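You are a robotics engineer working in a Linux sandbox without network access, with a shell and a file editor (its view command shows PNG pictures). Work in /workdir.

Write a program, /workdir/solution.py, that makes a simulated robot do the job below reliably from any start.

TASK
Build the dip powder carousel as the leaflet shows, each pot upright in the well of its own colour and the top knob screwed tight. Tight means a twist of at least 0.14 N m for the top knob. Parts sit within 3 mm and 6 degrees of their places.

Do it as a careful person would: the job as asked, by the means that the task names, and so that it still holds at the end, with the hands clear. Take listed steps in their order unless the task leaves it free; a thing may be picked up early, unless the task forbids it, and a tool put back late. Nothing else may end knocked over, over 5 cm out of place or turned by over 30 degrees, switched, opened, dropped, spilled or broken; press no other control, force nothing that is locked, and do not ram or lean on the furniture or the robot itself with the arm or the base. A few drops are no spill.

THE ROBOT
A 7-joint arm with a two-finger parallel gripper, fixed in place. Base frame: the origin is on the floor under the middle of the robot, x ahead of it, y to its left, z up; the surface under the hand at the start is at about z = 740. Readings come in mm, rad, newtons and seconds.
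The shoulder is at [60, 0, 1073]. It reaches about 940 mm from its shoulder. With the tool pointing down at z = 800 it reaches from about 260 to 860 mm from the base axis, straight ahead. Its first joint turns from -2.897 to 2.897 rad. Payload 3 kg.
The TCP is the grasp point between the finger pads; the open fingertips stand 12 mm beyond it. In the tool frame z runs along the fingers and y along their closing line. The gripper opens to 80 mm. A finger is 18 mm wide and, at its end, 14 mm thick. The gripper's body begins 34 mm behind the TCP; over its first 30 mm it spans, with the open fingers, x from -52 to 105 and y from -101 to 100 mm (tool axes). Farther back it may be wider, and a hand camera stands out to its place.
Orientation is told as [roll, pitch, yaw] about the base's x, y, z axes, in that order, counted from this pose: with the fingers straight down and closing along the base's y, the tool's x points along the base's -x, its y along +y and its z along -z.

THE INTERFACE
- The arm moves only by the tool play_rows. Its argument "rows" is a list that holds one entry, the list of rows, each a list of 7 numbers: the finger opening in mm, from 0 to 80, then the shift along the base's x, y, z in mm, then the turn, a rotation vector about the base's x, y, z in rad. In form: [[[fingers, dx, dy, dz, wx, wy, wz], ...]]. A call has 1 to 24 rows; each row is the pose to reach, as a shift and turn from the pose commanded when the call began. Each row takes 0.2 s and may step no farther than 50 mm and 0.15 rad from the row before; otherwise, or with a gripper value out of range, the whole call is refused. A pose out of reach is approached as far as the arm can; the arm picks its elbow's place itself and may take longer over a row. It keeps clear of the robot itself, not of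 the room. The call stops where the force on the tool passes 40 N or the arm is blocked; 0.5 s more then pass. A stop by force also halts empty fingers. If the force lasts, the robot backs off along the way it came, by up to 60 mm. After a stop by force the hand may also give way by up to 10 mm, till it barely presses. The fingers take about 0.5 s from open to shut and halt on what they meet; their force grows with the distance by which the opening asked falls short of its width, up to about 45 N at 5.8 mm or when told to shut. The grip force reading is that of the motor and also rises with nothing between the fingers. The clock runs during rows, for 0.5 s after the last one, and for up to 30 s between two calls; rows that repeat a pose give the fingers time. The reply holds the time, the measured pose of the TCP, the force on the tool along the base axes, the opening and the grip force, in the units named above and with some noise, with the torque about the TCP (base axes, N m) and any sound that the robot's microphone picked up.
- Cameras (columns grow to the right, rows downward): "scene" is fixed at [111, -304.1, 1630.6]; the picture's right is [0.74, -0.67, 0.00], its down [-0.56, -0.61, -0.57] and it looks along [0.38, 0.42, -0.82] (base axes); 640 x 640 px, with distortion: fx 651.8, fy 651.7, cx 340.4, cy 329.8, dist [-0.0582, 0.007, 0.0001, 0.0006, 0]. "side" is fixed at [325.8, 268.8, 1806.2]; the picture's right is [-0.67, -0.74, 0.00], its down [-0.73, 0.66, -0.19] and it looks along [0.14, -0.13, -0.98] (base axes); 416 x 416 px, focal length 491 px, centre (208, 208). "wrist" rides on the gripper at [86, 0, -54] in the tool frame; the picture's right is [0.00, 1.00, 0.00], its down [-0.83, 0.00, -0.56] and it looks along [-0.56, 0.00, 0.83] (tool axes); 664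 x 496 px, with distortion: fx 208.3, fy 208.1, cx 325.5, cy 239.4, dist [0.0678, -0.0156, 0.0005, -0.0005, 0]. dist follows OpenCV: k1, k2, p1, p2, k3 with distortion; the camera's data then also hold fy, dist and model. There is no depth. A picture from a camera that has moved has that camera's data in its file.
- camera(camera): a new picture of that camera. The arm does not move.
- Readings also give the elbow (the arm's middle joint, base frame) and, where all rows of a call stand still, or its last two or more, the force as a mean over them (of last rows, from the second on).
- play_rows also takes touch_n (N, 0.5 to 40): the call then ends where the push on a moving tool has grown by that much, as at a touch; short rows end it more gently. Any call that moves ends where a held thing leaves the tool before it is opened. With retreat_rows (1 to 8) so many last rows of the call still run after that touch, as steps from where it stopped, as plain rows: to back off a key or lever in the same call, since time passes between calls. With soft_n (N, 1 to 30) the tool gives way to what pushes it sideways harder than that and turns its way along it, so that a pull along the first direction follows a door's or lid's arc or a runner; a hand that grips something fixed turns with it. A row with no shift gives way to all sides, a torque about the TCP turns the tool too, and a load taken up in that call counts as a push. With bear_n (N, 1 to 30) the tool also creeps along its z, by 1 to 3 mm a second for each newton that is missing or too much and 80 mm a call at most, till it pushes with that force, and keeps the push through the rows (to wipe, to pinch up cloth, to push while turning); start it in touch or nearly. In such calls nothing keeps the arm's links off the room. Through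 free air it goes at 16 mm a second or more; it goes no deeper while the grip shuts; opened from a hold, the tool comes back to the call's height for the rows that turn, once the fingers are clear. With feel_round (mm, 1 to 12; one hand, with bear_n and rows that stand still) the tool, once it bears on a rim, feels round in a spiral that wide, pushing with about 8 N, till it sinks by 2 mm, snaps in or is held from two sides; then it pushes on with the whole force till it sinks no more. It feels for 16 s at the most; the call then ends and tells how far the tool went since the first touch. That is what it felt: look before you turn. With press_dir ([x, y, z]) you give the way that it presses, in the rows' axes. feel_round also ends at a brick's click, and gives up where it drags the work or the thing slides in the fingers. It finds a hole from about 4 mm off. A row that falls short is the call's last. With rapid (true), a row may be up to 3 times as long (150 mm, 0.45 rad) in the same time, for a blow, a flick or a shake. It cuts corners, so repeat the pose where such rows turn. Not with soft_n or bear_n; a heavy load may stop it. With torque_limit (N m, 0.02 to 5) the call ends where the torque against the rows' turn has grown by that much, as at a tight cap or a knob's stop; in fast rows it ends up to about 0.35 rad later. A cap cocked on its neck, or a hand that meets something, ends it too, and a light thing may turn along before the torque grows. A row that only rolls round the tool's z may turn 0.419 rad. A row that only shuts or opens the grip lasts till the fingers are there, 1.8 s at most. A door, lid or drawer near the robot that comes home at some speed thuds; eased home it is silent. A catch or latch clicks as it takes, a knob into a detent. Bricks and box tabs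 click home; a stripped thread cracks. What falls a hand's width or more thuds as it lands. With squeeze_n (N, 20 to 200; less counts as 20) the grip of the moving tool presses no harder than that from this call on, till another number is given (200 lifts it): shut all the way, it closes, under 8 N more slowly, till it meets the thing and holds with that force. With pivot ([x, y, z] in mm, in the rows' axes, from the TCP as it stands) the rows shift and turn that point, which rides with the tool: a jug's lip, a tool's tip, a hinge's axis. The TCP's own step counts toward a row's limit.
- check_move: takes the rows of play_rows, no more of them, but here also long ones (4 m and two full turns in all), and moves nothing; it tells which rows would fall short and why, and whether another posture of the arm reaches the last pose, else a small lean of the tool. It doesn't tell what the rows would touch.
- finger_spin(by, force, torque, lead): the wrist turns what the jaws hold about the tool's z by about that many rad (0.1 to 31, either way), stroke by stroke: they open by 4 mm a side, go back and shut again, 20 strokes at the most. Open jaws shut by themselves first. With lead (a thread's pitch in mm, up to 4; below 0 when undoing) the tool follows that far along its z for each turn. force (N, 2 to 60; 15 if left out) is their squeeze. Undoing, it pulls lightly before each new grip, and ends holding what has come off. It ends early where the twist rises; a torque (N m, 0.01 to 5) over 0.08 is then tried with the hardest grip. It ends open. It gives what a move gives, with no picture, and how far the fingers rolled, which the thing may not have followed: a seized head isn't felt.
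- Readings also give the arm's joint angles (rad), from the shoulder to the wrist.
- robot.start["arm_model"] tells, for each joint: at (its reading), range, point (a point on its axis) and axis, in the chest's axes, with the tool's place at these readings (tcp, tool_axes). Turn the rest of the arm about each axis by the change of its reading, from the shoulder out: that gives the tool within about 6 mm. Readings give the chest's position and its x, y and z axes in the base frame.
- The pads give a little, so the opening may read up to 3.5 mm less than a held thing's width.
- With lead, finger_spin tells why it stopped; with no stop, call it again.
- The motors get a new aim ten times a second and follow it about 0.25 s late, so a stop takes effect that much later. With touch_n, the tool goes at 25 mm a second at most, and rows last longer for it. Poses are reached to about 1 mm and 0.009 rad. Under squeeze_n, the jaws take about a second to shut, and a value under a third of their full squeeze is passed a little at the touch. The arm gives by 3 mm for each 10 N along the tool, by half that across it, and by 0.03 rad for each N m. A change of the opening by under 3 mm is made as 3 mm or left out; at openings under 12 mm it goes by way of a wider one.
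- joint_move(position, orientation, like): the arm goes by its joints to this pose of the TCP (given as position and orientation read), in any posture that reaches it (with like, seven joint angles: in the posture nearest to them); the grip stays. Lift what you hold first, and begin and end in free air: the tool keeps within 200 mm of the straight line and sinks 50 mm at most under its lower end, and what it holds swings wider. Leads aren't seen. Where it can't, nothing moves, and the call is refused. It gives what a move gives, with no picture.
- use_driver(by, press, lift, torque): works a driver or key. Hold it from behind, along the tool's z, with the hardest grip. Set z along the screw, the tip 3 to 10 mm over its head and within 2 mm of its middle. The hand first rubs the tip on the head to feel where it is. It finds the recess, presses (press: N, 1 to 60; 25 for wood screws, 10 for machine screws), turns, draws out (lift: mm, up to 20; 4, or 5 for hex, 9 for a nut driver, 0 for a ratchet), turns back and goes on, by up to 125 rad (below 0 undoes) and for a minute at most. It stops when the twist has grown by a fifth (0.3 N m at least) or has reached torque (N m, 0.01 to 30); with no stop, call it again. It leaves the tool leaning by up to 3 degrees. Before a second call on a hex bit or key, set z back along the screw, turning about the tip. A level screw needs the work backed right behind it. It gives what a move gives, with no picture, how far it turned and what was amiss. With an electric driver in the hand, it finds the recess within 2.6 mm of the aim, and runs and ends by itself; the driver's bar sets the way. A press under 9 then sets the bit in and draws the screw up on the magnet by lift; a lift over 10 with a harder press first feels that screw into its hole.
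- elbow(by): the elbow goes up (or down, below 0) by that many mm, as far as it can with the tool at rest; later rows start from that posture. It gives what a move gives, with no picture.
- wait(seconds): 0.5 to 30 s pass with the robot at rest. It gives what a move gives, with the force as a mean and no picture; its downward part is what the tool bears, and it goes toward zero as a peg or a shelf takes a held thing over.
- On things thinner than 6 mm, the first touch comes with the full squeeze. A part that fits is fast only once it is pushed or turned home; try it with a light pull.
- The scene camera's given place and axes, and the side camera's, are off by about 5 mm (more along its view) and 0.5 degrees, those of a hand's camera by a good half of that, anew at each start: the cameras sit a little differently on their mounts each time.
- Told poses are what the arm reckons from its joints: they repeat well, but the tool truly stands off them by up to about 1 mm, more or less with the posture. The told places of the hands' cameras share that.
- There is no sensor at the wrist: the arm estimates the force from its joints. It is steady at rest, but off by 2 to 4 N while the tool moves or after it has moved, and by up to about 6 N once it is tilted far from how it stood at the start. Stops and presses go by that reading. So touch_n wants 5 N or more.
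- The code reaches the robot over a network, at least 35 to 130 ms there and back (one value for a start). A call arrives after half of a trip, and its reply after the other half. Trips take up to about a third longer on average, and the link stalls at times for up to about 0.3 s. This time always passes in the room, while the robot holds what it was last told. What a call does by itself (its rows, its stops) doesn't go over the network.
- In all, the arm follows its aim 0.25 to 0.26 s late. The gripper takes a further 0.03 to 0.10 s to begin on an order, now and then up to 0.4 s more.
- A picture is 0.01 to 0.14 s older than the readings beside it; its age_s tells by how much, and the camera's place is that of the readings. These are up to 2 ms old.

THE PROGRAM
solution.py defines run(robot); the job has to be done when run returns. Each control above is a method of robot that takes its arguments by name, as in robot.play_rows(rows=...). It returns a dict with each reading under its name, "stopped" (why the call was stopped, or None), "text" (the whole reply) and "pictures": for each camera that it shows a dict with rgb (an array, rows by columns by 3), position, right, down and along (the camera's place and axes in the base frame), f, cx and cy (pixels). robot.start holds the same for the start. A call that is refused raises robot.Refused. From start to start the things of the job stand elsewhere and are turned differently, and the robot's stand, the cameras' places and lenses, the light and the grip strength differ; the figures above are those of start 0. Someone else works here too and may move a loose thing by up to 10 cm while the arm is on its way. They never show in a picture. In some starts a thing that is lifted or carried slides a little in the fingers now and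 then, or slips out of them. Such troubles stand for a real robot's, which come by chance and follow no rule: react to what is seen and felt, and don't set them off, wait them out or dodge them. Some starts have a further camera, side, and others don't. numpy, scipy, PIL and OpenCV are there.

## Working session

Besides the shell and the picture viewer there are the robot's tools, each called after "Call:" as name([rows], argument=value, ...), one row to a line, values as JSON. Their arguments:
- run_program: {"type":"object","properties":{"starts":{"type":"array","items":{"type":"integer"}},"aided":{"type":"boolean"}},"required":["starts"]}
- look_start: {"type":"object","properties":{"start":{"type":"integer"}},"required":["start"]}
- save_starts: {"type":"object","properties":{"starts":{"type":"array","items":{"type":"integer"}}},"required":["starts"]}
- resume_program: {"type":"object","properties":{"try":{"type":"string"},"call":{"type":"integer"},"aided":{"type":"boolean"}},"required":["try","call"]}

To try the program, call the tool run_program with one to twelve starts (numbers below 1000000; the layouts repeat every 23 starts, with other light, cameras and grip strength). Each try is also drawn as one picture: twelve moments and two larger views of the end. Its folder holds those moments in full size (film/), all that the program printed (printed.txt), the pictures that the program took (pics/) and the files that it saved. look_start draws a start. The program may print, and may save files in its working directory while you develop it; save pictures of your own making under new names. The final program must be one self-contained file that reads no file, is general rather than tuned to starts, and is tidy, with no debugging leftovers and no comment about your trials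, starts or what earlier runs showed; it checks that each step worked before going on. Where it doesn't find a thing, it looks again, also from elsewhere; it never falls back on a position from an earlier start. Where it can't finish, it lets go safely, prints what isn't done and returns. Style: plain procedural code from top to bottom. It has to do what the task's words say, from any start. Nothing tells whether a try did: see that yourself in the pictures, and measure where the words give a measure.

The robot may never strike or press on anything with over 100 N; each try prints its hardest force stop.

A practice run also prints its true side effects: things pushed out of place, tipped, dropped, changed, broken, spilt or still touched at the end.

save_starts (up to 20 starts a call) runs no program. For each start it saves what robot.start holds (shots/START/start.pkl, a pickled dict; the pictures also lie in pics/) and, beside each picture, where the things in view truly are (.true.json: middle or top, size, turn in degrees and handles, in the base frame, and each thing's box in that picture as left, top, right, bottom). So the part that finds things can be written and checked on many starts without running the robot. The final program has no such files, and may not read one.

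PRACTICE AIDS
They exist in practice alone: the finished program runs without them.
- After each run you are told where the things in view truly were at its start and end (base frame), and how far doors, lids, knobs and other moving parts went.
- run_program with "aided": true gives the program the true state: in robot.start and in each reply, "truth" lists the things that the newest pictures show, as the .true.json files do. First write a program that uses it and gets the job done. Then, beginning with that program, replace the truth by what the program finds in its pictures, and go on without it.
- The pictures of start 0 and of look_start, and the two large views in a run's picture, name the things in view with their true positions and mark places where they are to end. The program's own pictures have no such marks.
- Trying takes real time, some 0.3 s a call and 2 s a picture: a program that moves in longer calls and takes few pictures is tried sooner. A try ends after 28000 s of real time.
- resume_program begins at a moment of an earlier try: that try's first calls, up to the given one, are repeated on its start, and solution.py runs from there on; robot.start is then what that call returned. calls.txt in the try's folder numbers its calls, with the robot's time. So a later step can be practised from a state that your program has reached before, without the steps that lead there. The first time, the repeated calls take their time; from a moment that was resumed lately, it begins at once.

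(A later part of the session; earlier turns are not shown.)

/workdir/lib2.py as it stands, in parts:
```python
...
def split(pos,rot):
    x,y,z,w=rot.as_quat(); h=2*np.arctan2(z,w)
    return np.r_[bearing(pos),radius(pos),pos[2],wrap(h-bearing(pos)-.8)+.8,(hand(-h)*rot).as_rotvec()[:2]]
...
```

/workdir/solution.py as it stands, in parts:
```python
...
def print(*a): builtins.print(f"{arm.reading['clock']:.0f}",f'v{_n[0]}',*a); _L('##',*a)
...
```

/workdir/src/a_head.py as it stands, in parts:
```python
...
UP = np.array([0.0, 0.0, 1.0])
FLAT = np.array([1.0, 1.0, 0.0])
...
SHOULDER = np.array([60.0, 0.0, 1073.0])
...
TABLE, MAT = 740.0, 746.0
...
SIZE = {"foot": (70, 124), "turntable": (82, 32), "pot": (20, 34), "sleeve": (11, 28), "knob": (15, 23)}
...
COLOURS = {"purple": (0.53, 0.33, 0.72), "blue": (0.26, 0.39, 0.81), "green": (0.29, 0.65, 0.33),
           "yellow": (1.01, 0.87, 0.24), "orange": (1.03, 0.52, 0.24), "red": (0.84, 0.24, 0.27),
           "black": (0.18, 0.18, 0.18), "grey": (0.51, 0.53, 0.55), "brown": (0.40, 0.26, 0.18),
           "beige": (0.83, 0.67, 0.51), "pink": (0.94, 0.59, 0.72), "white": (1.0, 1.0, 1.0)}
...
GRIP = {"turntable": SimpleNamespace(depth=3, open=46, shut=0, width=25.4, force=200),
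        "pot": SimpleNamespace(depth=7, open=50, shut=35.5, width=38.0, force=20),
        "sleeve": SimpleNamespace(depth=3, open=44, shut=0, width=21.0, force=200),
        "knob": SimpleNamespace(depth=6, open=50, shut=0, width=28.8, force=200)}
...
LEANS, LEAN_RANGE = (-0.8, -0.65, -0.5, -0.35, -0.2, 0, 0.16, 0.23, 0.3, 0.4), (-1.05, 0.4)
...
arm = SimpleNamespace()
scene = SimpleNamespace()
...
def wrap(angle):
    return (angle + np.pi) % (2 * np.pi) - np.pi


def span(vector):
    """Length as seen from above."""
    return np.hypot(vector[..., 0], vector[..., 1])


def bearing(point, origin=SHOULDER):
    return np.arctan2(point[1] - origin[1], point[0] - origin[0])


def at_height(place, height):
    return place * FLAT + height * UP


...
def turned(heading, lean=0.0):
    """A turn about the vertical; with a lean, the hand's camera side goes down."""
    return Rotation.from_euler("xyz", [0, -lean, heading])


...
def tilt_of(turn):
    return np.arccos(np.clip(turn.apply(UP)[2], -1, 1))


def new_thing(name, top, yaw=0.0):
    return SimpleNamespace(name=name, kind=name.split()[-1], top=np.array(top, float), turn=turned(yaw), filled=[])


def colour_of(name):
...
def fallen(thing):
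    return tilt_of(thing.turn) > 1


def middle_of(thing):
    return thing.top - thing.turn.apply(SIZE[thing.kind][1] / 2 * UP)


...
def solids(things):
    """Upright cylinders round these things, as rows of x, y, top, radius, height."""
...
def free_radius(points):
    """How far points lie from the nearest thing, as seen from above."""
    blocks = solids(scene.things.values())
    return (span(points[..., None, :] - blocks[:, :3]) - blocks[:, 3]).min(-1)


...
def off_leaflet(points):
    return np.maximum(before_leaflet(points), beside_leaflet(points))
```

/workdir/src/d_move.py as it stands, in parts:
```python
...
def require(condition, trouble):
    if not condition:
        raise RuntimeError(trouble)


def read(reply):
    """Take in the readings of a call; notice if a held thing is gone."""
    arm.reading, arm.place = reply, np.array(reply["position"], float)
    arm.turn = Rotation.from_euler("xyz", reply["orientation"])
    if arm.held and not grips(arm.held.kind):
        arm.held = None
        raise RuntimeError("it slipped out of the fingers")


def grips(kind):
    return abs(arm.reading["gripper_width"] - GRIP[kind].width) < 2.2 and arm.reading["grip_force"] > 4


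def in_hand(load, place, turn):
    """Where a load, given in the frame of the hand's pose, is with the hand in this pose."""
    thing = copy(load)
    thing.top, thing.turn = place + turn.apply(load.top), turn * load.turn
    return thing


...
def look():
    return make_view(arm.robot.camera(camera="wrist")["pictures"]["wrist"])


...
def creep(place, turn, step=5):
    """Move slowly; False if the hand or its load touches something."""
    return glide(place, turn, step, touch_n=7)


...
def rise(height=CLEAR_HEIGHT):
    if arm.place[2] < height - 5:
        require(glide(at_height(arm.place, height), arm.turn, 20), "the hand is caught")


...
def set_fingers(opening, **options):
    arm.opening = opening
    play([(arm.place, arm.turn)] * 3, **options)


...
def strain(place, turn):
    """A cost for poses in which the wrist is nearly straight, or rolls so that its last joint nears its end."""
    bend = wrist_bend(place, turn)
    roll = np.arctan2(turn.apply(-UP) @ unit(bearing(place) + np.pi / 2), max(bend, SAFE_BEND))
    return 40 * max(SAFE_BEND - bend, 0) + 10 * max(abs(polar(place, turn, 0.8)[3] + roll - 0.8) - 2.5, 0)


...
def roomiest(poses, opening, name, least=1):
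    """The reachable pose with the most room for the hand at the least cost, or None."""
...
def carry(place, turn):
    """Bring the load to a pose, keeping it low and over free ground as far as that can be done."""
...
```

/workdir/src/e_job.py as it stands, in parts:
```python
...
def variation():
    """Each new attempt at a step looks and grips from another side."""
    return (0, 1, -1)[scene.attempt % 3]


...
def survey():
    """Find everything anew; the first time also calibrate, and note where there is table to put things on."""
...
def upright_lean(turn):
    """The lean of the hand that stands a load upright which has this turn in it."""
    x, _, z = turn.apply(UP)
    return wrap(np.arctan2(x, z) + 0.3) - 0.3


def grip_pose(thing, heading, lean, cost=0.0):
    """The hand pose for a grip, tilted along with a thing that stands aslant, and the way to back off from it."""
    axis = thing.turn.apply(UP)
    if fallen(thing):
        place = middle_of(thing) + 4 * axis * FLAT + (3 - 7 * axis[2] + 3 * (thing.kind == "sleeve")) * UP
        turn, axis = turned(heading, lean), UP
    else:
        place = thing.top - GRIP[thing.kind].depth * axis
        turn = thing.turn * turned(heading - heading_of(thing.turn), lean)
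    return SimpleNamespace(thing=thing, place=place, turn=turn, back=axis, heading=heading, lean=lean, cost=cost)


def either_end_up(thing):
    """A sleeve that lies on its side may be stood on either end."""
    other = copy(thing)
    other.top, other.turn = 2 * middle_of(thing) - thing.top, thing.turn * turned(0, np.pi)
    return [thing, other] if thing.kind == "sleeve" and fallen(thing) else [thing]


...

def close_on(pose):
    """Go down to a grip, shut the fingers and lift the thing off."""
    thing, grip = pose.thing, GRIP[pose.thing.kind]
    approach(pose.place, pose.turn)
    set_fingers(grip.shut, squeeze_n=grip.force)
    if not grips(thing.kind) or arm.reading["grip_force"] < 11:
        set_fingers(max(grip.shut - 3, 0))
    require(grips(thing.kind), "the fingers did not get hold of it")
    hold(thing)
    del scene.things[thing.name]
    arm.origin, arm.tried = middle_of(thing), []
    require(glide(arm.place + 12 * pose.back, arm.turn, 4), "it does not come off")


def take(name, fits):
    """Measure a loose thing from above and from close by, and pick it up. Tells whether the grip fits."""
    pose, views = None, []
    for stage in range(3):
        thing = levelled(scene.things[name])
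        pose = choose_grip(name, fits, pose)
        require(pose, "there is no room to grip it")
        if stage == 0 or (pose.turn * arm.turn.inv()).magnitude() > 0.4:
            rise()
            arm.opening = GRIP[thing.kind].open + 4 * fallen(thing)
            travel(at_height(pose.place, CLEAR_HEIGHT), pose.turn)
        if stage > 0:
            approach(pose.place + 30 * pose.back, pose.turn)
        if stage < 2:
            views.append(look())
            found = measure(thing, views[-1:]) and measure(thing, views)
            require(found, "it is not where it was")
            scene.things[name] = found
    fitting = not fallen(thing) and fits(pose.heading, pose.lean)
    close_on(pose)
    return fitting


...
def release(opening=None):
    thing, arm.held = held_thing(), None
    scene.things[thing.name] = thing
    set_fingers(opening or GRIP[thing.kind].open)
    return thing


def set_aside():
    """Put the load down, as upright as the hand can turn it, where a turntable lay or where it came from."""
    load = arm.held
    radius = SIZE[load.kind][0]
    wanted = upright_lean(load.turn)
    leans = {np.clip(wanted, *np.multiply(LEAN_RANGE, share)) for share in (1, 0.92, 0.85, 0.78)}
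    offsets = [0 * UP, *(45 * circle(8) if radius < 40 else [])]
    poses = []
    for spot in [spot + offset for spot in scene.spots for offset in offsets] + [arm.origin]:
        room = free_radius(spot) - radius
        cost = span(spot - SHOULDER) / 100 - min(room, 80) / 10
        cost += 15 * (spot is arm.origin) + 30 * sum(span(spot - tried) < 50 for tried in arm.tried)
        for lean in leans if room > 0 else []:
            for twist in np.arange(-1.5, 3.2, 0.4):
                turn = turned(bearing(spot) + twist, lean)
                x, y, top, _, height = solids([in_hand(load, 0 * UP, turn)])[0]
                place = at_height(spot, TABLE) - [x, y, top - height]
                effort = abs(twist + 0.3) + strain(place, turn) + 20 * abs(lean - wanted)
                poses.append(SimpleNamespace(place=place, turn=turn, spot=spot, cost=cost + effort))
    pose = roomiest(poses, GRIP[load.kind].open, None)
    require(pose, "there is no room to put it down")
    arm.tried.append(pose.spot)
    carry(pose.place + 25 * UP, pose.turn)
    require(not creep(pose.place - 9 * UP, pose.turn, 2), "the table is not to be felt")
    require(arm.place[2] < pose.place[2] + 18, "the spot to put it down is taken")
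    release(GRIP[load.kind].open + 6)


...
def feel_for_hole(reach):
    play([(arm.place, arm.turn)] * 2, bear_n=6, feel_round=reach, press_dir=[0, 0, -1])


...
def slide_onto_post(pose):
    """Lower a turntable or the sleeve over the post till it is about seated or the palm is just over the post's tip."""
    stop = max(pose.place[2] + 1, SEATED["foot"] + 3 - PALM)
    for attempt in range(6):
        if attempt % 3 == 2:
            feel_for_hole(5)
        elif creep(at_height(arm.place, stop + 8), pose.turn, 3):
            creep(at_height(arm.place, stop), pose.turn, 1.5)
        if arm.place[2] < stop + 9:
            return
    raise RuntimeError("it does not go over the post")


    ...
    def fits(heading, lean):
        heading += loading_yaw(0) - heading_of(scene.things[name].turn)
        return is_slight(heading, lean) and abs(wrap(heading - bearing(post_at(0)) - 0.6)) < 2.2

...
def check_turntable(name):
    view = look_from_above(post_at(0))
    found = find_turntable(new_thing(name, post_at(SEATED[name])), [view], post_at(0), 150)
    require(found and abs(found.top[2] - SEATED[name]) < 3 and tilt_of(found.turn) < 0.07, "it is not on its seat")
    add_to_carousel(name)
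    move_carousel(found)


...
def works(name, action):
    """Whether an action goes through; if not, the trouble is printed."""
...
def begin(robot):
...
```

```bash
cd /workdir && python - <<'E'
p='src/a_head.py'; s=open(p).read()
s=s.replace('''    return SimpleNamespace(name=name, kind=name.split()[-1], top=np.array(top, float), turn=turned(yaw), filled=[])
''','''    return SimpleNamespace(name=name, kind=name.split()[-1], top=np.array(top, float), turn=turned(yaw),
                           filled=[], endwise=False)
''')
open(p,'w').write(s)
p='src/d_move.py'; s=open(p).read()
s=s.replace('''    if arm.held and not grips(arm.held.kind):''','''    if arm.held and not grips(arm.held):''')
s=s.replace('''def grips(kind):
    return abs(arm.reading["gripper_width"] - GRIP[kind].width) < 2.2 and arm.reading["grip_force"] > 4
''','''def extra_width(thing):
    """How much wider a thing is in a grip by its two ends than in the usual one."""
    radius, height = SIZE[thing.kind]
    return height - 2 * radius if thing.endwise else 0


def grips(thing):
    width = GRIP[thing.kind].width + extra_width(thing)
    return abs(arm.reading["gripper_width"] - width) < 2.2 and arm.reading["grip_force"] > 4
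''')
open(p,'w').write(s)
p='src/e_job.py'; s=open(p).read()
old=s[s.index('def either_end_up('):s.index('def close_on(')]
new='''def ways_to_grip(thing):
    """Headings for the hand, each with the thing as it would be held.

    A lying sleeve may be stood on either end. A grip by both ends only serves to get a thing out of a tight spot.
    """
    axis = thing.turn.apply(UP)
    if abs(axis[2]) > 0.5:
        return [(bearing(thing.top) + twist, thing) for twist in np.radians(np.arange(-100, 191, 10))]
    reverse, endwise = copy(thing), copy(thing)
    reverse.top, reverse.turn = 2 * middle_of(thing) - thing.top, thing.turn * turned(0, np.pi)
    endwise.endwise = True
    ways = [(0, thing), (np.pi / 2, endwise)] + [(0, reverse)] * (thing.kind == "sleeve")
    return [(np.arctan2(axis[1], axis[0]) + offset + side, way) for offset, way in ways for side in (0, np.pi)]


def choose_grip(name, fits, present=None):
    """The best grip, or None. `fits(heading, lean)` tells whether a grip will do for setting the thing in."""
    poses = []
    for (heading, thing), lean in product(ways_to_grip(scene.things[name]), LEANS):
        cost = abs(wrap(heading - bearing(thing.top) - 0.8 * variation()))
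        if fallen(thing) and not thing.endwise:
            wanted = upright_lean(turned(heading, lean).inv() * thing.turn)
            cost += 20 * abs(wanted - np.clip(wanted, *LEAN_RANGE))
        else:
            cost += 8 * abs(lean) + (70 if thing.endwise else 30 * (not fits(heading, lean)))
        if present:
            cost += 5 * (abs(wrap(heading - present.heading)) + abs(lean - present.lean))
        poses.append(grip_pose(thing, heading, lean, cost))
        poses[-1].cost += strain(poses[-1].place, poses[-1].turn)
    return roomiest(poses, opening_for(scene.things[name]), name)


'''
s=s.replace(old,new)
s=s.replace('''def grip_pose(thing''','''def opening_for(thing):
    return GRIP[thing.kind].open + 4 * fallen(thing)


def grip_pose(thing''')
s=s.replace("arm.opening = GRIP[thing.kind].open + 4 * fallen(thing)","arm.opening = opening_for(thing)")
s=s.replace('''    set_fingers(grip.shut, squeeze_n=grip.force)
    if not grips(thing.kind) or arm.reading["grip_force"] < 11:
        set_fingers(max(grip.shut - 3, 0))
    require(grips(thing.kind), "the''','''    set_fingers(max(grip.shut + extra_width(thing), 0), squeeze_n=grip.force)
    if not grips(thing) or arm.reading["grip_force"] < 11:
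        set_fingers(max(arm.opening - 3, 0))
    require(grips(thing), "the''')
s=s.replace("    wanted = upright_lean(load.turn)\n    leans","    wanted = 0.0 if load.endwise else upright_lean(load.turn)\n    leans")
open(p,'w').write(s)
E
grep -n "grips(" src/*.py | cut -c1-140; awk 'length>120' src/*.py
cat > inj5.py <<'E'

# ---- injected: parts are laid close along the leaflet; then they are stood up again
def _put(name,rng,lean):
    load=arm.held; poses=[]
    for k in range(250):
        spot=arm.origin+rng.normal(size=3)*110*FLAT
        if not(380<span(spot-SHOULDER)<700 and off_leaflet(spot)>110 and spot@scene.leaflet.away>scene.front and free_radius(spot)>60): continue
        turn=turned(bearing(spot)+rng.uniform(-1.5,3.2),lean)
        x,y,top,_,height=solids([in_hand(load,0*UP,turn)])[0]
        place=at_height(spot,MAT+12)-[x,y,top-height]
        poses.append(SimpleNamespace(place=place,turn=turn,cost=strain(place,turn)+rng.uniform(0,3)))
    pose=roomiest(poses,56,None,4)
    if not pose: set_aside(); return
    carry(pose.place+25*UP,pose.turn); creep(pose.place,pose.turn,2); release(56); rise()
def _near(name,rng):
    global ways_to_grip
    w=ways_to_grip; ways_to_grip=lambda t:[x for x in w(t) if x[1].endwise] or w(t)
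    try: take(name,any_grip)
    finally: ways_to_grip=w
    load=arm.held; print('held',name,load.endwise,arm.reading['gripper_width'],arm.reading['grip_force']); poses=[]; L=scene.leaflet
    for k in range(400):
        d=rng.uniform(25,70); spot=L.foot-d*L.away+rng.uniform(-170,170)*np.cross(UP,L.away)
        if free_radius(spot)<35: continue
        turn=turned(np.arctan2(L.away[1],L.away[0])+rng.choice([0,np.pi])+rng.normal()*0.15,rng.choice(LEANS))
        x,y,top,_,height=solids([in_hand(load,0*UP,turn)])[0]
        place=at_height(spot,TABLE)-[x,y,top-height]
        poses.append(SimpleNamespace(place=place,turn=turn,cost=strain(place,turn)+d/10,d=d))
    pose=roomiest(poses,56,None,4)
    if not pose: print('nowhere'); set_aside(); return
    carry(pose.place+25*UP,pose.turn); creep(pose.place-5*UP,pose.turn,2); release(54); rise(); print('near',round(pose.d),pose.place)
def run(robot):
    begin(robot); survey(); rng=np.random.default_rng(int(abs(scene.things['foot'].top[0]*10)))
    works('t',partial(fit_turntable,'white turntable')); check_turntable('white turntable')
    for name in ('sleeve',rng.choice(list(COLOURS)[:11])+' pot'):
        scene.attempt=0
        if not fallen(scene.things[name]):
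            if not works(name,lambda:(take(name,any_grip),_put(name,rng,-1.05))): works(name,free_hand)
            works(name,survey)
        if name in scene.things and not works(name,partial(_near,name,rng)): works(name,free_hand)
        for k in range(6):
            scene.attempt=k+1
            works(name,survey)
            t=scene.things.get(name); print('seen',name,t and (t.top,round(tilt_of(t.turn),2),round(t.support,2),round(off_leaflet(t.top))))
            if not t: continue
            ok=works(name,partial(fetch,name)); print('endwise',arm.held and arm.held.endwise)
            works(name,free_hand)
            if ok: print('UPRIGHT',name); look(); break
    works(name,survey)
E
sh mk.sh; cat inj5.py >> solution.py; python -c "import solution"
```

```text
src/d_move.py:14:    if arm.held and not grips(arm.held):
src/d_move.py:25:def grips(thing):
src/e_job.py:183:    if not grips(thing) or arm.reading["grip_force"] < 11:
src/e_job.py:185:    require(grips(thing), "the fingers did not get hold of it")
```

Call:
run_program(starts=[13,4,5,12], aided=true)

```text
start 13: the program ran to its end; ended at 747 s after 363 calls; force stops 0; side effects: none; picture: runs/036_start13/film.png
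truly, at the start (base frame, mm): carousel foot middle [631.0, 112.0, 802.0], turned -175.0 degrees; red powder pot middle [564.0, 325.0, 763.0], turned -90.0 degrees; orange powder pot middle [440.0, 261.0, 763.0], turned -90.0 degrees; yellow powder pot middle [625.0, 479.0, 757.0], turned -177.0 degrees; green powder pot middle [426.0, 415.0, 763.0], turned 159.0 degrees; blue powder pot middle [618.0, 319.0, 763.0], turned -91.0 degrees; purple powder pot middle [502.0, 325.0, 763.0], turned -90.0 degrees; white turntable middle [491.0, -107.0, 756.0], turned 180.0 degrees; white powder pot middle [502.0, 261.0, 763.0], turned -90.0 degrees; pink powder pot middle [691.0, 248.0, 763.0], turned 91.0 degrees; beige powder pot middle [440.0, 325.0, 763.0], turned -90.0 degrees; brown powder pot middle [613.0, 250.0, 763.0], turned -94.0 degrees; grey powder pot middle [427.0, 477.0, 757.0], turned -1.0 degrees; black powder pot middle [564.0, 389.0, 763.0], turned -90.0 degrees; teal turntable middle [686.0, -133.0, 756.0], turned -91.0 degrees; spacer sleeve middle [742.0, 369.0, 751.0], turned 82.0 degrees
truly, at the end (base frame, mm): carousel foot middle [631.0, 112.0, 802.0], turned -175.0 degrees; red powder pot middle [523.0, -75.0, 757.0], turned 127.0 degrees; orange powder pot middle [440.0, 261.0, 763.0], turned -90.0 degrees; yellow powder pot middle [625.0, 479.0, 757.0], turned -177.0 degrees; green powder pot middle [426.0, 415.0, 763.0], turned 159.0 degrees; blue powder pot middle [618.0, 319.0, 763.0], turned -91.0 degrees; purple powder pot middle [502.0, 325.0, 763.0], turned -90.0 degrees; white turntable middle [631.0, 112.0, 776.0], turned -18.0 degrees; white powder pot middle [502.0, 261.0, 763.0], turned -90.0 degrees; pink powder pot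 middle [691.0, 248.0, 763.0], turned 91.0 degrees; beige powder pot middle [440.0, 325.0, 763.0], turned -90.0 degrees; brown powder pot middle [613.0, 250.0, 763.0], turned -94.0 degrees; grey powder pot middle [427.0, 477.0, 757.0], turned -1.0 degrees; black powder pot middle [564.0, 389.0, 763.0], turned -90.0 degrees; teal turntable middle [686.0, -133.0, 756.0], turned -91.0 degrees; spacer sleeve middle [447.0, -108.0, 754.0], turned 44.0 degrees
138 v19 sleeve: there is no room to grip it
164 v28 seen sleeve (array([727.5, 371.4, 752.1]), np.float64(1.57), np.float64(0.82), 87)
204 v30 sleeve: it has to be stood up and gripped anew
204 v30 endwise False
248 v39 seen sleeve (array([ 450.2, -107.6,  768.1]), np.float64(0.0), np.float64(1.0), 320)
291 v41 endwise False
308 v41 UPRIGHT sleeve
432 v55 held red pot True 33.7 18.7
456 v55 near 32 [786.6 371.6 762.1]
484 v64 seen red pot (array([781.8, 355.8, 760. ]), np.float64(1.57), np.float64(0.81), 44)
535 v66 red pot: it has to be stood up and gripped anew
535 v66 endwise True
574 v75 seen red pot (array([ 512. , -105.8,  761.6]), np.float64(1.57), np.float64(0.82), 264)
626 v77 red pot: it has to be stood up and gripped anew
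626 v77 endwise False
668 v86 seen red pot (array([522.3, -73.3, 774.3]), np.float64(0.04), np.float64(0.97), 262)
710 v88 endwise False
727 v88 UPRIGHT red pot

start 4: the program ran to its end; ended at 706 s after 359 calls; force stops 0; side effects: none; picture: runs/036_start4/film.png
truly, at the start (base frame, mm): carousel foot middle [516.0, -9.0, 802.0], turned -173.0 degrees; red powder pot middle [464.0, 225.0, 763.0], turned -90.0 degrees; orange powder pot middle [344.0, 128.0, 763.0], turned 95.0 degrees; yellow powder pot middle [586.0, 394.0, 757.0], turned 74.0 degrees; green powder pot middle [402.0, 296.0, 763.0], turned -58.0 degrees; blue powder pot middle [526.0, 161.0, 763.0], turned -90.0 degrees; purple powder pot middle [402.0, 225.0, 763.0], turned -90.0 degrees; white turntable middle [392.0, -197.0, 756.0], turned -83.0 degrees; white powder pot middle [402.0, 161.0, 763.0], turned -90.0 degrees; pink powder pot middle [526.0, 225.0, 763.0], turned -90.0 degrees; beige powder pot middle [330.0, 187.0, 763.0], turned 177.0 degrees; brown powder pot middle [464.0, 161.0, 763.0], turned -90.0 degrees; grey powder pot middle [349.0, 381.0, 757.0], turned -80.0 degrees; black powder pot middle [464.0, 289.0, 763.0], turned -90.0 degrees; teal turntable middle [585.0, -205.0, 756.0], turned -90.0 degrees; spacer sleeve middle [600.0, 239.0, 760.0], turned 79.0 degrees
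truly, at the end (base frame, mm): carousel foot middle [516.0, -9.0, 802.0], turned -173.0 degrees; red powder pot middle [464.0, 225.0, 763.0], turned -90.0 degrees; orange powder pot middle [344.0, 128.0, 763.0], turned 95.0 degrees; yellow powder pot middle [431.0, -161.0, 757.0], turned -169.0 degrees; green powder pot middle [402.0, 296.0, 763.0], turned -58.0 degrees; blue powder pot middle [526.0, 161.0, 763.0], turned -90.0 degrees; purple powder pot middle [402.0, 225.0, 763.0], turned -90.0 degrees; white turntable middle [516.0, -9.0, 776.0], turned -30.0 degrees; white powder pot middle [402.0, 161.0, 763.0], turned -90.0 degrees; pink powder pot middle [526.0, 225.0, 763.0], turned -90.0 degrees; beige powder pot middle [330.0, 187.0, 763.0], turned 177.0 degrees; brown powder pot middle [464.0, 161.0, 763.0], turned -90.0 degrees; grey powder pot middle [349.0, 381.0, 757.0], turned -80.0 degrees; black powder pot middle [464.0, 289.0, 763.0], turned -90.0 degrees; teal turntable middle [585.0, -205.0, 756.0], turned -90.0 degrees; spacer sleeve middle [360.0, -229.0, 754.0], turned 123.0 degrees
151 v21 sleeve: the fingers did not get hold of it
213 v32 held sleeve False 21.1 34.6
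230 v32 near 30 [ 688.  -127.5  766.2]
250 v41 seen sleeve (array([ 691.3, -127.1,  768.1]), np.float64(0.0), np.float64(1.0), 39)
286 v43 endwise False
305 v43 UPRIGHT sleeve
423 v57 held yellow pot True 33.7 17.2
443 v57 near 26 [671.5 114.3 763. ]
462 v66 seen yellow pot (array([673.3, 131.4, 760.2]), np.float64(1.57), np.float64(0.9), 30)
510 v68 yellow pot: it has to be stood up and gripped anew
510 v68 endwise True
547 v77 seen yellow pot (array([ 449.7, -144.9,  762.3]), np.float64(1.57), np.float64(0.89), 246)
599 v79 yellow pot: it has to be stood up and gripped anew
599 v79 endwise False
642 v88 seen yellow pot (array([ 422.9, -176.5,  773.9]), np.float64(0.04), np.float64(0.93), 277)
684 v90 endwise False
685 v90 yellow pot: it slipped out of the fingers
685 v90 UPRIGHT yellow pot

start 5: the program ran to its end; ended at 829 s after 409 calls; force stops 0; side effects: none; picture: runs/036_start5/film.png
truly, at the start (base frame, mm): carousel foot middle [383.0, 405.0, 802.0], turned -73.0 degrees; red powder pot middle [204.0, 523.0, 763.0], turned -45.0 degrees; orange powder pot middle [162.0, 390.0, 763.0], turned -45.0 degrees; yellow powder pot middle [22.0, 583.0, 757.0], turned 150.0 degrees; green powder pot middle [104.0, 541.0, 763.0], turned 104.0 degrees; blue powder pot middle [293.0, 521.0, 763.0], turned -45.0 degrees; purple powder pot middle [161.0, 479.0, 763.0], turned -45.0 degrees; white turntable middle [462.0, 165.0, 756.0], turned -36.0 degrees; white powder pot middle [206.0, 433.0, 763.0], turned -45.0 degrees; pink powder pot middle [248.0, 566.0, 763.0], turned -45.0 degrees; beige powder pot middle [117.0, 435.0, 763.0], turned -45.0 degrees; brown powder pot middle [250.0, 477.0, 763.0], turned -45.0 degrees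; grey powder pot middle [193.0, 709.0, 757.0], turned 90.0 degrees; black powder pot middle [101.0, 645.0, 757.0], turned -130.0 degrees; teal turntable middle [594.0, 304.0, 756.0], turned -45.0 degrees; spacer sleeve middle [364.0, 634.0, 754.0], turned 130.0 degrees
truly, at the end (base frame, mm): 
233 v32 held sleeve True 28.1 24.2
250 v32 near 32 [444.  646.1 757. ]
272 v41 seen sleeve (array([453.8, 635.7, 753.6]), np.float64(1.57), np.float64(0.71), 35)
314 v43 sleeve: it has to be stood up and gripped anew
314 v43 endwise True
352 v52 seen sleeve (array([440.5, 199.9, 752.8]), np.float64(1.57), np.float64(0.69), 259)
397 v54 sleeve: it has to be stood up and gripped anew
397 v54 endwise False
439 v63 seen sleeve (array([419. , 166.1, 768.2]), np.float64(0.0), np.float64(1.0), 298)
481 v65 endwise False
497 v65 UPRIGHT sleeve
619 v79 held black pot True 33.8 18.5
622 v79 black pot: it slipped out of the fingers
647 v88 seen black pot (array([-59.4, 666.5, 760.1]), np.float64(1.57), np.float64(0.62), 389)
702 v90 black pot: it has to be stood up and gripped anew
702 v90 endwise False
750 v99 seen black pot (array([492.9, 127.1, 774.5]), np.float64(0.04), np.float64(0.93), 268)
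793 v101 endwise False
810 v101 UPRIGHT black pot

start 12: the program ran to its end; ended at 838 s after 417 calls; force stops 1, the hardest at 40 N; side effects: none; picture: runs/036_start12/film.png
truly, at the start (base frame, mm): carousel foot middle [429.0, 350.0, 802.0], turned -51.0 degrees; red powder pot middle [240.0, 487.0, 763.0], turned -45.0 degrees; orange powder pot middle [217.0, 339.0, 763.0], turned 156.0 degrees; yellow powder pot middle [198.0, 646.0, 757.0], turned -90.0 degrees; green powder pot middle [77.0, 571.0, 757.0], turned 179.0 degrees; blue powder pot middle [356.0, 479.0, 763.0], turned 151.0 degrees; purple powder pot middle [196.0, 443.0, 763.0], turned -45.0 degrees; white turntable middle [482.0, 147.0, 756.0], turned -48.0 degrees; white powder pot middle [241.0, 398.0, 763.0], turned -45.0 degrees; pink powder pot middle [284.0, 531.0, 763.0], turned -45.0 degrees; beige powder pot middle [152.0, 400.0, 763.0], turned -45.0 degrees; brown powder pot middle [285.0, 442.0, 763.0], turned -45.0 degrees; grey powder pot middle [151.0, 489.0, 763.0], turned -45.0 degrees; black powder pot middle [194.0, 532.0, 763.0], turned -45.0 degrees; teal turntable middle [629.0, 269.0, 756.0], turned -45.0 degrees; spacer sleeve middle [412.0, 593.0, 754.0], turned -101.0 degrees
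truly, at the end (base frame, mm): carousel foot middle [430.0, 350.0, 802.0], turned -51.0 degrees; red powder pot middle [240.0, 487.0, 763.0], turned -45.0 degrees; orange powder pot middle [217.0, 339.0, 763.0], turned 156.0 degrees; yellow powder pot middle [198.0, 648.0, 757.0], turned -90.0 degrees; green powder pot middle [77.0, 571.0, 757.0], turned 179.0 degrees; blue powder pot middle [356.0, 479.0, 763.0], turned 151.0 degrees; purple powder pot middle [196.0, 443.0, 763.0], turned -45.0 degrees; white turntable middle [430.0, 350.0, 776.0], turned 7.0 degrees; white powder pot middle [241.0, 398.0, 763.0], turned -45.0 degrees; pink powder pot middle [436.0, 147.0, 757.0], turned -32.0 degrees; beige powder pot middle [152.0, 400.0, 763.0], turned -45.0 degrees; brown powder pot middle [285.0, 442.0, 763.0], turned -45.0 degrees; grey powder pot middle [151.0, 489.0, 763.0], turned -45.0 degrees; black powder pot middle [194.0, 532.0, 763.0], turned -45.0 degrees; teal turntable middle [629.0, 269.0, 756.0], turned -45.0 degrees; spacer sleeve middle [218.0, 876.0, 751.0], turned 109.0 degrees
205 v30 sleeve: there is no room to grip it
241 v39 seen sleeve (array([205.2, 868.8, 752.9]), np.float64(1.57), np.float64(0.77), 290)
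241 v39 sleeve: there is no room to grip it
241 v39 endwise None
281 v48 seen sleeve (array([205.5, 869.2, 752.2]), np.float64(1.57), np.float64(0.78), 285)
281 v48 sleeve: there is no room to grip it
281 v48 endwise None
315 v57 seen sleeve (array([205.4, 869. , 753.7]), np.float64(1.57), np.float64(0.8), 285)
315 v57 sleeve: there is no room to grip it
315 v57 endwise None
351 v66 seen sleeve (array([230.9, 878.3, 754. ]), np.float64(1.57), np.float64(0.77), 281)
351 v66 sleeve: there is no room to grip it
351 v66 endwise None
389 v75 seen sleeve (array([204.5, 869.2, 753.1]), np.float64(1.57), np.float64(0.78), 285)
389 v75 sleeve: there is no room to grip it
389 v75 endwise None
427 v84 seen sleeve (array([205.5, 868.3, 753.7]), np.float64(1.57), np.float64(0.81), 284)
427 v84 sleeve: there is no room to grip it
427 v84 endwise None
475 v86 pink pot: it slipped out of the fingers
547 v97 held pink pot True 33.4 11.8
564 v97 near 30 [481.4 592.5 763.7]
584 v106 seen pink pot (array([471.7, 608.8, 761. ]), np.float64(1.57), np.float64(0.86), 36)
631 v108 pink pot: it has to be stood up and gripped anew
631 v108 endwise True
669 v117 seen pink pot (array([433.2, 181.4, 761.3]), np.float64(1.57), np.float64(0.92), 290)
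720 v119 pink pot: it has to be stood up and gripped anew
720 v119 endwise False
763 v128 seen pink pot (array([435.3, 148. , 774.6]), np.float64(0.03), np.float64(0.97), 313)
806 v130 endwise False
819 v130 UPRIGHT pink pot
```

```bash
cd /workdir && f(){ awk -v a=$2 -v b=$3 '$1>=a && $1<=b' runs/$1/log.txt | grep -v "1020\.\|1019\." | cut -c1-230; echo ....; }; f 036_start4 128 215; f 036_start5 595 625;  grep -n "stop" runs/036_start12/log.txt | grep -v "changed by as much" | cut -c1-250; f 036_start12 130 185; f 036_start12 455 480
```

```text
131 look 19 [514.  -11.1 914.3] 
131    white turntable err [-0.5 -1.1 -0.1] tilt 0 0 yaw -0.4 sup 0.94
133 look 20 [600.  238.8 915.1] 
142 look 21 [599.5 238.6 800.9] 
146    sleeve err [-0.3 -1.2  0.1] tilt 0 0 yaw  sup 0.98
146    grip twist 30 lean 0
151 ## sleeve: the fingers did not get hold of it
154 > survey
174    white turntable err [-0.4 -1.  -0.2] tilt 0 0 yaw -0.3 sup 1.0
195 look 31 [576.5 220.4 915. ] 
204 look 32 [575.4 219.2 801.4] 
208    sleeve err [-0.1 -1.4  0.4] tilt 0 0 yaw  sup 0.97
208    grip twist -10 lean 0
213 HELD sleeve [575.8 219.1 783.4] err [ 0.4  0.8 -0.7] tilt 0 w 21.1
213    width 21.1 34.6
213 ## held sleeve False 21.1 34.6
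213 > carry
....
599 look 78 [-66.  663.  915.5] 
606 look 79 [-65.5 663.  794.4] 
610    grip twist -10 lean 0
619    width 33.8 18.5
619 ## held black pot True 33.8 18.5
619 > carry
622 stop [-6.1, 648.7, 834.7] [0.8, 0.0, 0.5] 29.9 0.0 stopped in row 4: the held thing left the tool; the commande []
622 ## black pot: it slipped out of the fingers
624 > survey
....
31:138 stop [430.4, 348.7, 829.5] [-1.0, 2.0, 1.1] 25.1 20.2 stopped in row 2: the force on the tool passed its limit at  ['the tool went since the first touch: [1.6, -0.7, 0.0]']
150:475 stop [305.8, 606.9, 834.2] [-1.3, 0.0, 1.7] 32.7 0.1 stopped in row 24: the held thing left the tool; the command []
138 stop [430.4, 348.7, 829.5] [-1.0, 2.0, 1.1] 25.1 20.2 stopped in row 2: the force on the tool passed its limit at  ['the tool went since the first touch: [1.6, -0.7, 0.0]']
138 look 18 [430.4 348.7 829.5] held err [ 1.2  0.5 -0.4] tilt 0
138 > release
142 look 19 [430.5 348.8 914.6] 
142    white turntable err [-0.3 -0.3  0.3] tilt 0 0 yaw -0.2 sup 0.95
145 look 20 [411.4 593.1 915. ] 
154 look 21 [412.1 592.2 795.4] 
156    sleeve err [ 0.2 -0.6  0.4] tilt 0 0 yaw  sup 1.0
156    grip twist 0 lean 0
161 HELD sleeve [412.1 592.  777.4] err [ 0.5  0.6 -0.6] tilt 0 w 21.3
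161    width 21.3 19.9
161 > carry
168 HELD sleeve [319.7 643.  833.9] err [-0.2 -0.3  0.3] tilt 50 w 21.3
170 HELD sleeve [295.3 642.4 833.8] err [-0.6 -0.6  0.9] tilt 60 w 21.3
177 stop [297.2, 641.6, 788.9] [-2.1, -1.0, -0.5] 21.3 19.3 stopped in row 11: the force on the tool changed by as much  []
177 > release 56
181 > survey
....
456 look 86 [283.7 531.1 803.3] 
459    pink pot err [-0.7 -0.2  0.9] tilt 0 0 yaw  sup 0.98
459    grip twist 0 lean 0
468 HELD pink pot [283.5 530.5 785.7] err [ 0.3 -0.2 -0.4] tilt 1 w 37.6
468    width 37.6 17.7
468 > carry
475 stop [305.8, 606.9, 834.2] [-1.3, 0.0, 1.7] 32.7 0.1 stopped in row 24: the held thing left the tool; the command []
475 HELD pink pot [305.8 606.9 834.2] err [ 18.7   1.8 -62.4] tilt 90 w 32.7
475 ## pink pot: it slipped out of the fingers
477 > survey
....
```

```bash
cd /workdir && f(){ awk -v a=$2 -v b=$3 '$1>=a && $1<=b' runs/$1/log.txt | grep -v "1020\.\|1019\." | cut -c1-250; echo ....; }; f 036_start12 105 138; for r in runs/035_* runs/034_* runs/036_*; do echo $r $(grep -c feel_for_hole $r/log.txt); done | tr '\n' ' '; echo; for r in runs/035_*; do grep -A12 "fit_turntable" $r/log.txt | grep " stop " | cut -c1-110 | sed "s|^|${r:14} |"; done
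```

```text
107 HELD white turntable [480.4 146.5 781.2] err [ 0.7  0.3 -0.1] tilt 0 w 25.5
107    width 25.5 19.9
107 > carry
116 look 17 [428.4 349.8 908.1] held err [ 1.1  0.6 -0. ] tilt 0
122 stop [427.8, 349.5, 879.5] [0.5, -1.0, 2.8] 25.5 19.8 stopped in row 12: the force on the tool changed by as much  []
124 stop [428.5, 349.4, 871.2] [4.4, -0.5, 1.6] 25.5 20.0 stopped in row 4: the force on the tool changed by as much a []
124 > feel_for_hole 5
138 stop [430.4, 348.7, 829.5] [-1.0, 2.0, 1.1] 25.1 20.2 stopped in row 2: the force on the tool passed its limit at  ['the tool went since the first touch: [1.6, -0.7, 0.0]']
138 look 18 [430.4 348.7 829.5] held err [ 1.2  0.5 -0.4] tilt 0
138 > release
....
runs/035_start230 0 runs/035_start231 1 runs/035_start232 3 runs/035_start233 0 runs/035_start234 0 runs/035_start235 0 runs/035_start236 0 runs/035_start237 1 runs/035_start242 0 runs/035_start243 0 runs/035_start244 1 runs/035_start245 0 runs/034_start14 2 runs/036_start12 1 runs/036_start13 0 runs/036_start4 0 runs/036_start5 0 
231 536 stop [561.3, 465.8, 880.3] [-1.5, -1.2, -0.6] 25.0 42.0 stopped in row 12: the force on the tool changed b
232 624 stop [491.2, 515.7, 880.2] [-0.1, -1.9, -0.9] 25.2 43.0 stopped in row 12: the force on the tool changed b
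232 625 stop [491.4, 515.5, 880.4] [0.3, -0.8, 0.0] 25.2 43.3 stopped in row 3: the force on the tool changed by a
232 630 stop [490.3, 515.7, 850.0] [0.1, -1.1, 2.8] 25.2 42.4 stopped in row 2: it sank and bears again, or is hel
234 621 stop [516.4, -9.3, 879.9] [-0.8, 2.0, -1.6] 25.5 41.8 stopped in row 12: the force on the tool changed by 
235 554 stop [593.6, 304.9, 833.1] [1.1, 2.6, -2.0] 0.0 25.0 stopped in row 4: the held thing left the tool; the c
236 127 stop [380.4, 520.9, 863.5] [-0.4, -0.3, -1.6] 25.6 36.2 stopped in row 18: the force on the tool changed b
237 138 stop [456.9, 412.4, 878.2] [-2.6, 2.0, -0.5] 25.9 24.4 stopped in row 12: the force on the tool changed by
237 568 stop [456.3, 414.6, 871.4] [1.1, 1.7, -1.8] 25.0 23.4 stopped in row 15: the force on the tool changed by 
237 569 stop [456.3, 414.5, 870.9] [1.3, 1.3, -0.8] 25.0 24.2 stopped in row 2: the force on the tool changed by a
237 573 stop [456.2, 413.5, 856.0] [0.0, 2.0, -0.4] 25.0 23.8 stopped in row 2: it sank and bears again, or is hel
245 114 stop [571.9, -51.1, 870.1] [-0.4, -0.9, -0.4] 0.0 18.5 stopped in row 8: the held thing left the tool; the
245 700 stop [671.9, 45.4, 878.9] [-0.3, 0.0, -0.8] 24.8 24.8 stopped in row 12: the force on the tool changed by 
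```

```bash
cd /workdir && python - <<'E'
p='src/d_move.py'; s=open(p).read()
s=s.replace('''    radius, height = SIZE[thing.kind]
    return height - 2 * radius if thing.endwise else 0
''','''    return SIZE[thing.kind][1] - 0.5 - GRIP[thing.kind].width if thing.endwise else 0
''')
open(p,'w').write(s)
p='src/e_job.py'; s=open(p).read()
old=s[s.index("    for attempt in range(6):\n        if attempt % 3 == 2:"):s.index('    raise RuntimeError("it does not go over the post")')]
new='''    for _ in range(6):
        height = arm.place[2]
        if creep(at_height(arm.place, stop + 8), pose.turn, 3):
            creep(at_height(arm.place, stop), pose.turn, 1.5)
        if arm.place[2] > height - 1.5:
            feel_for_hole(5)
        if arm.place[2] < stop + 9:
            return
'''
s=s.replace(old,new)
open(p,'w').write(s)
E
sed -n '/^def slide_onto_post/,/^def add_to/p' src/e_job.py; sh mk.sh; python -c "import solution"
```

```text
def slide_onto_post(pose):
    """Lower a turntable or the sleeve over the post till it is about seated or the palm is just over the post's tip."""
    stop = max(pose.place[2] + 1, SEATED["foot"] + 3 - PALM)
    for _ in range(6):
        height = arm.place[2]
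        if creep(at_height(arm.place, stop + 8), pose.turn, 3):
            creep(at_height(arm.place, stop), pose.turn, 1.5)
        if arm.place[2] > height - 1.5:
            feel_for_hole(5)
        if arm.place[2] < stop + 9:
            return
    raise RuntimeError("it does not go over the post")


def add_to_carousel(name, yaw=0.0):
```

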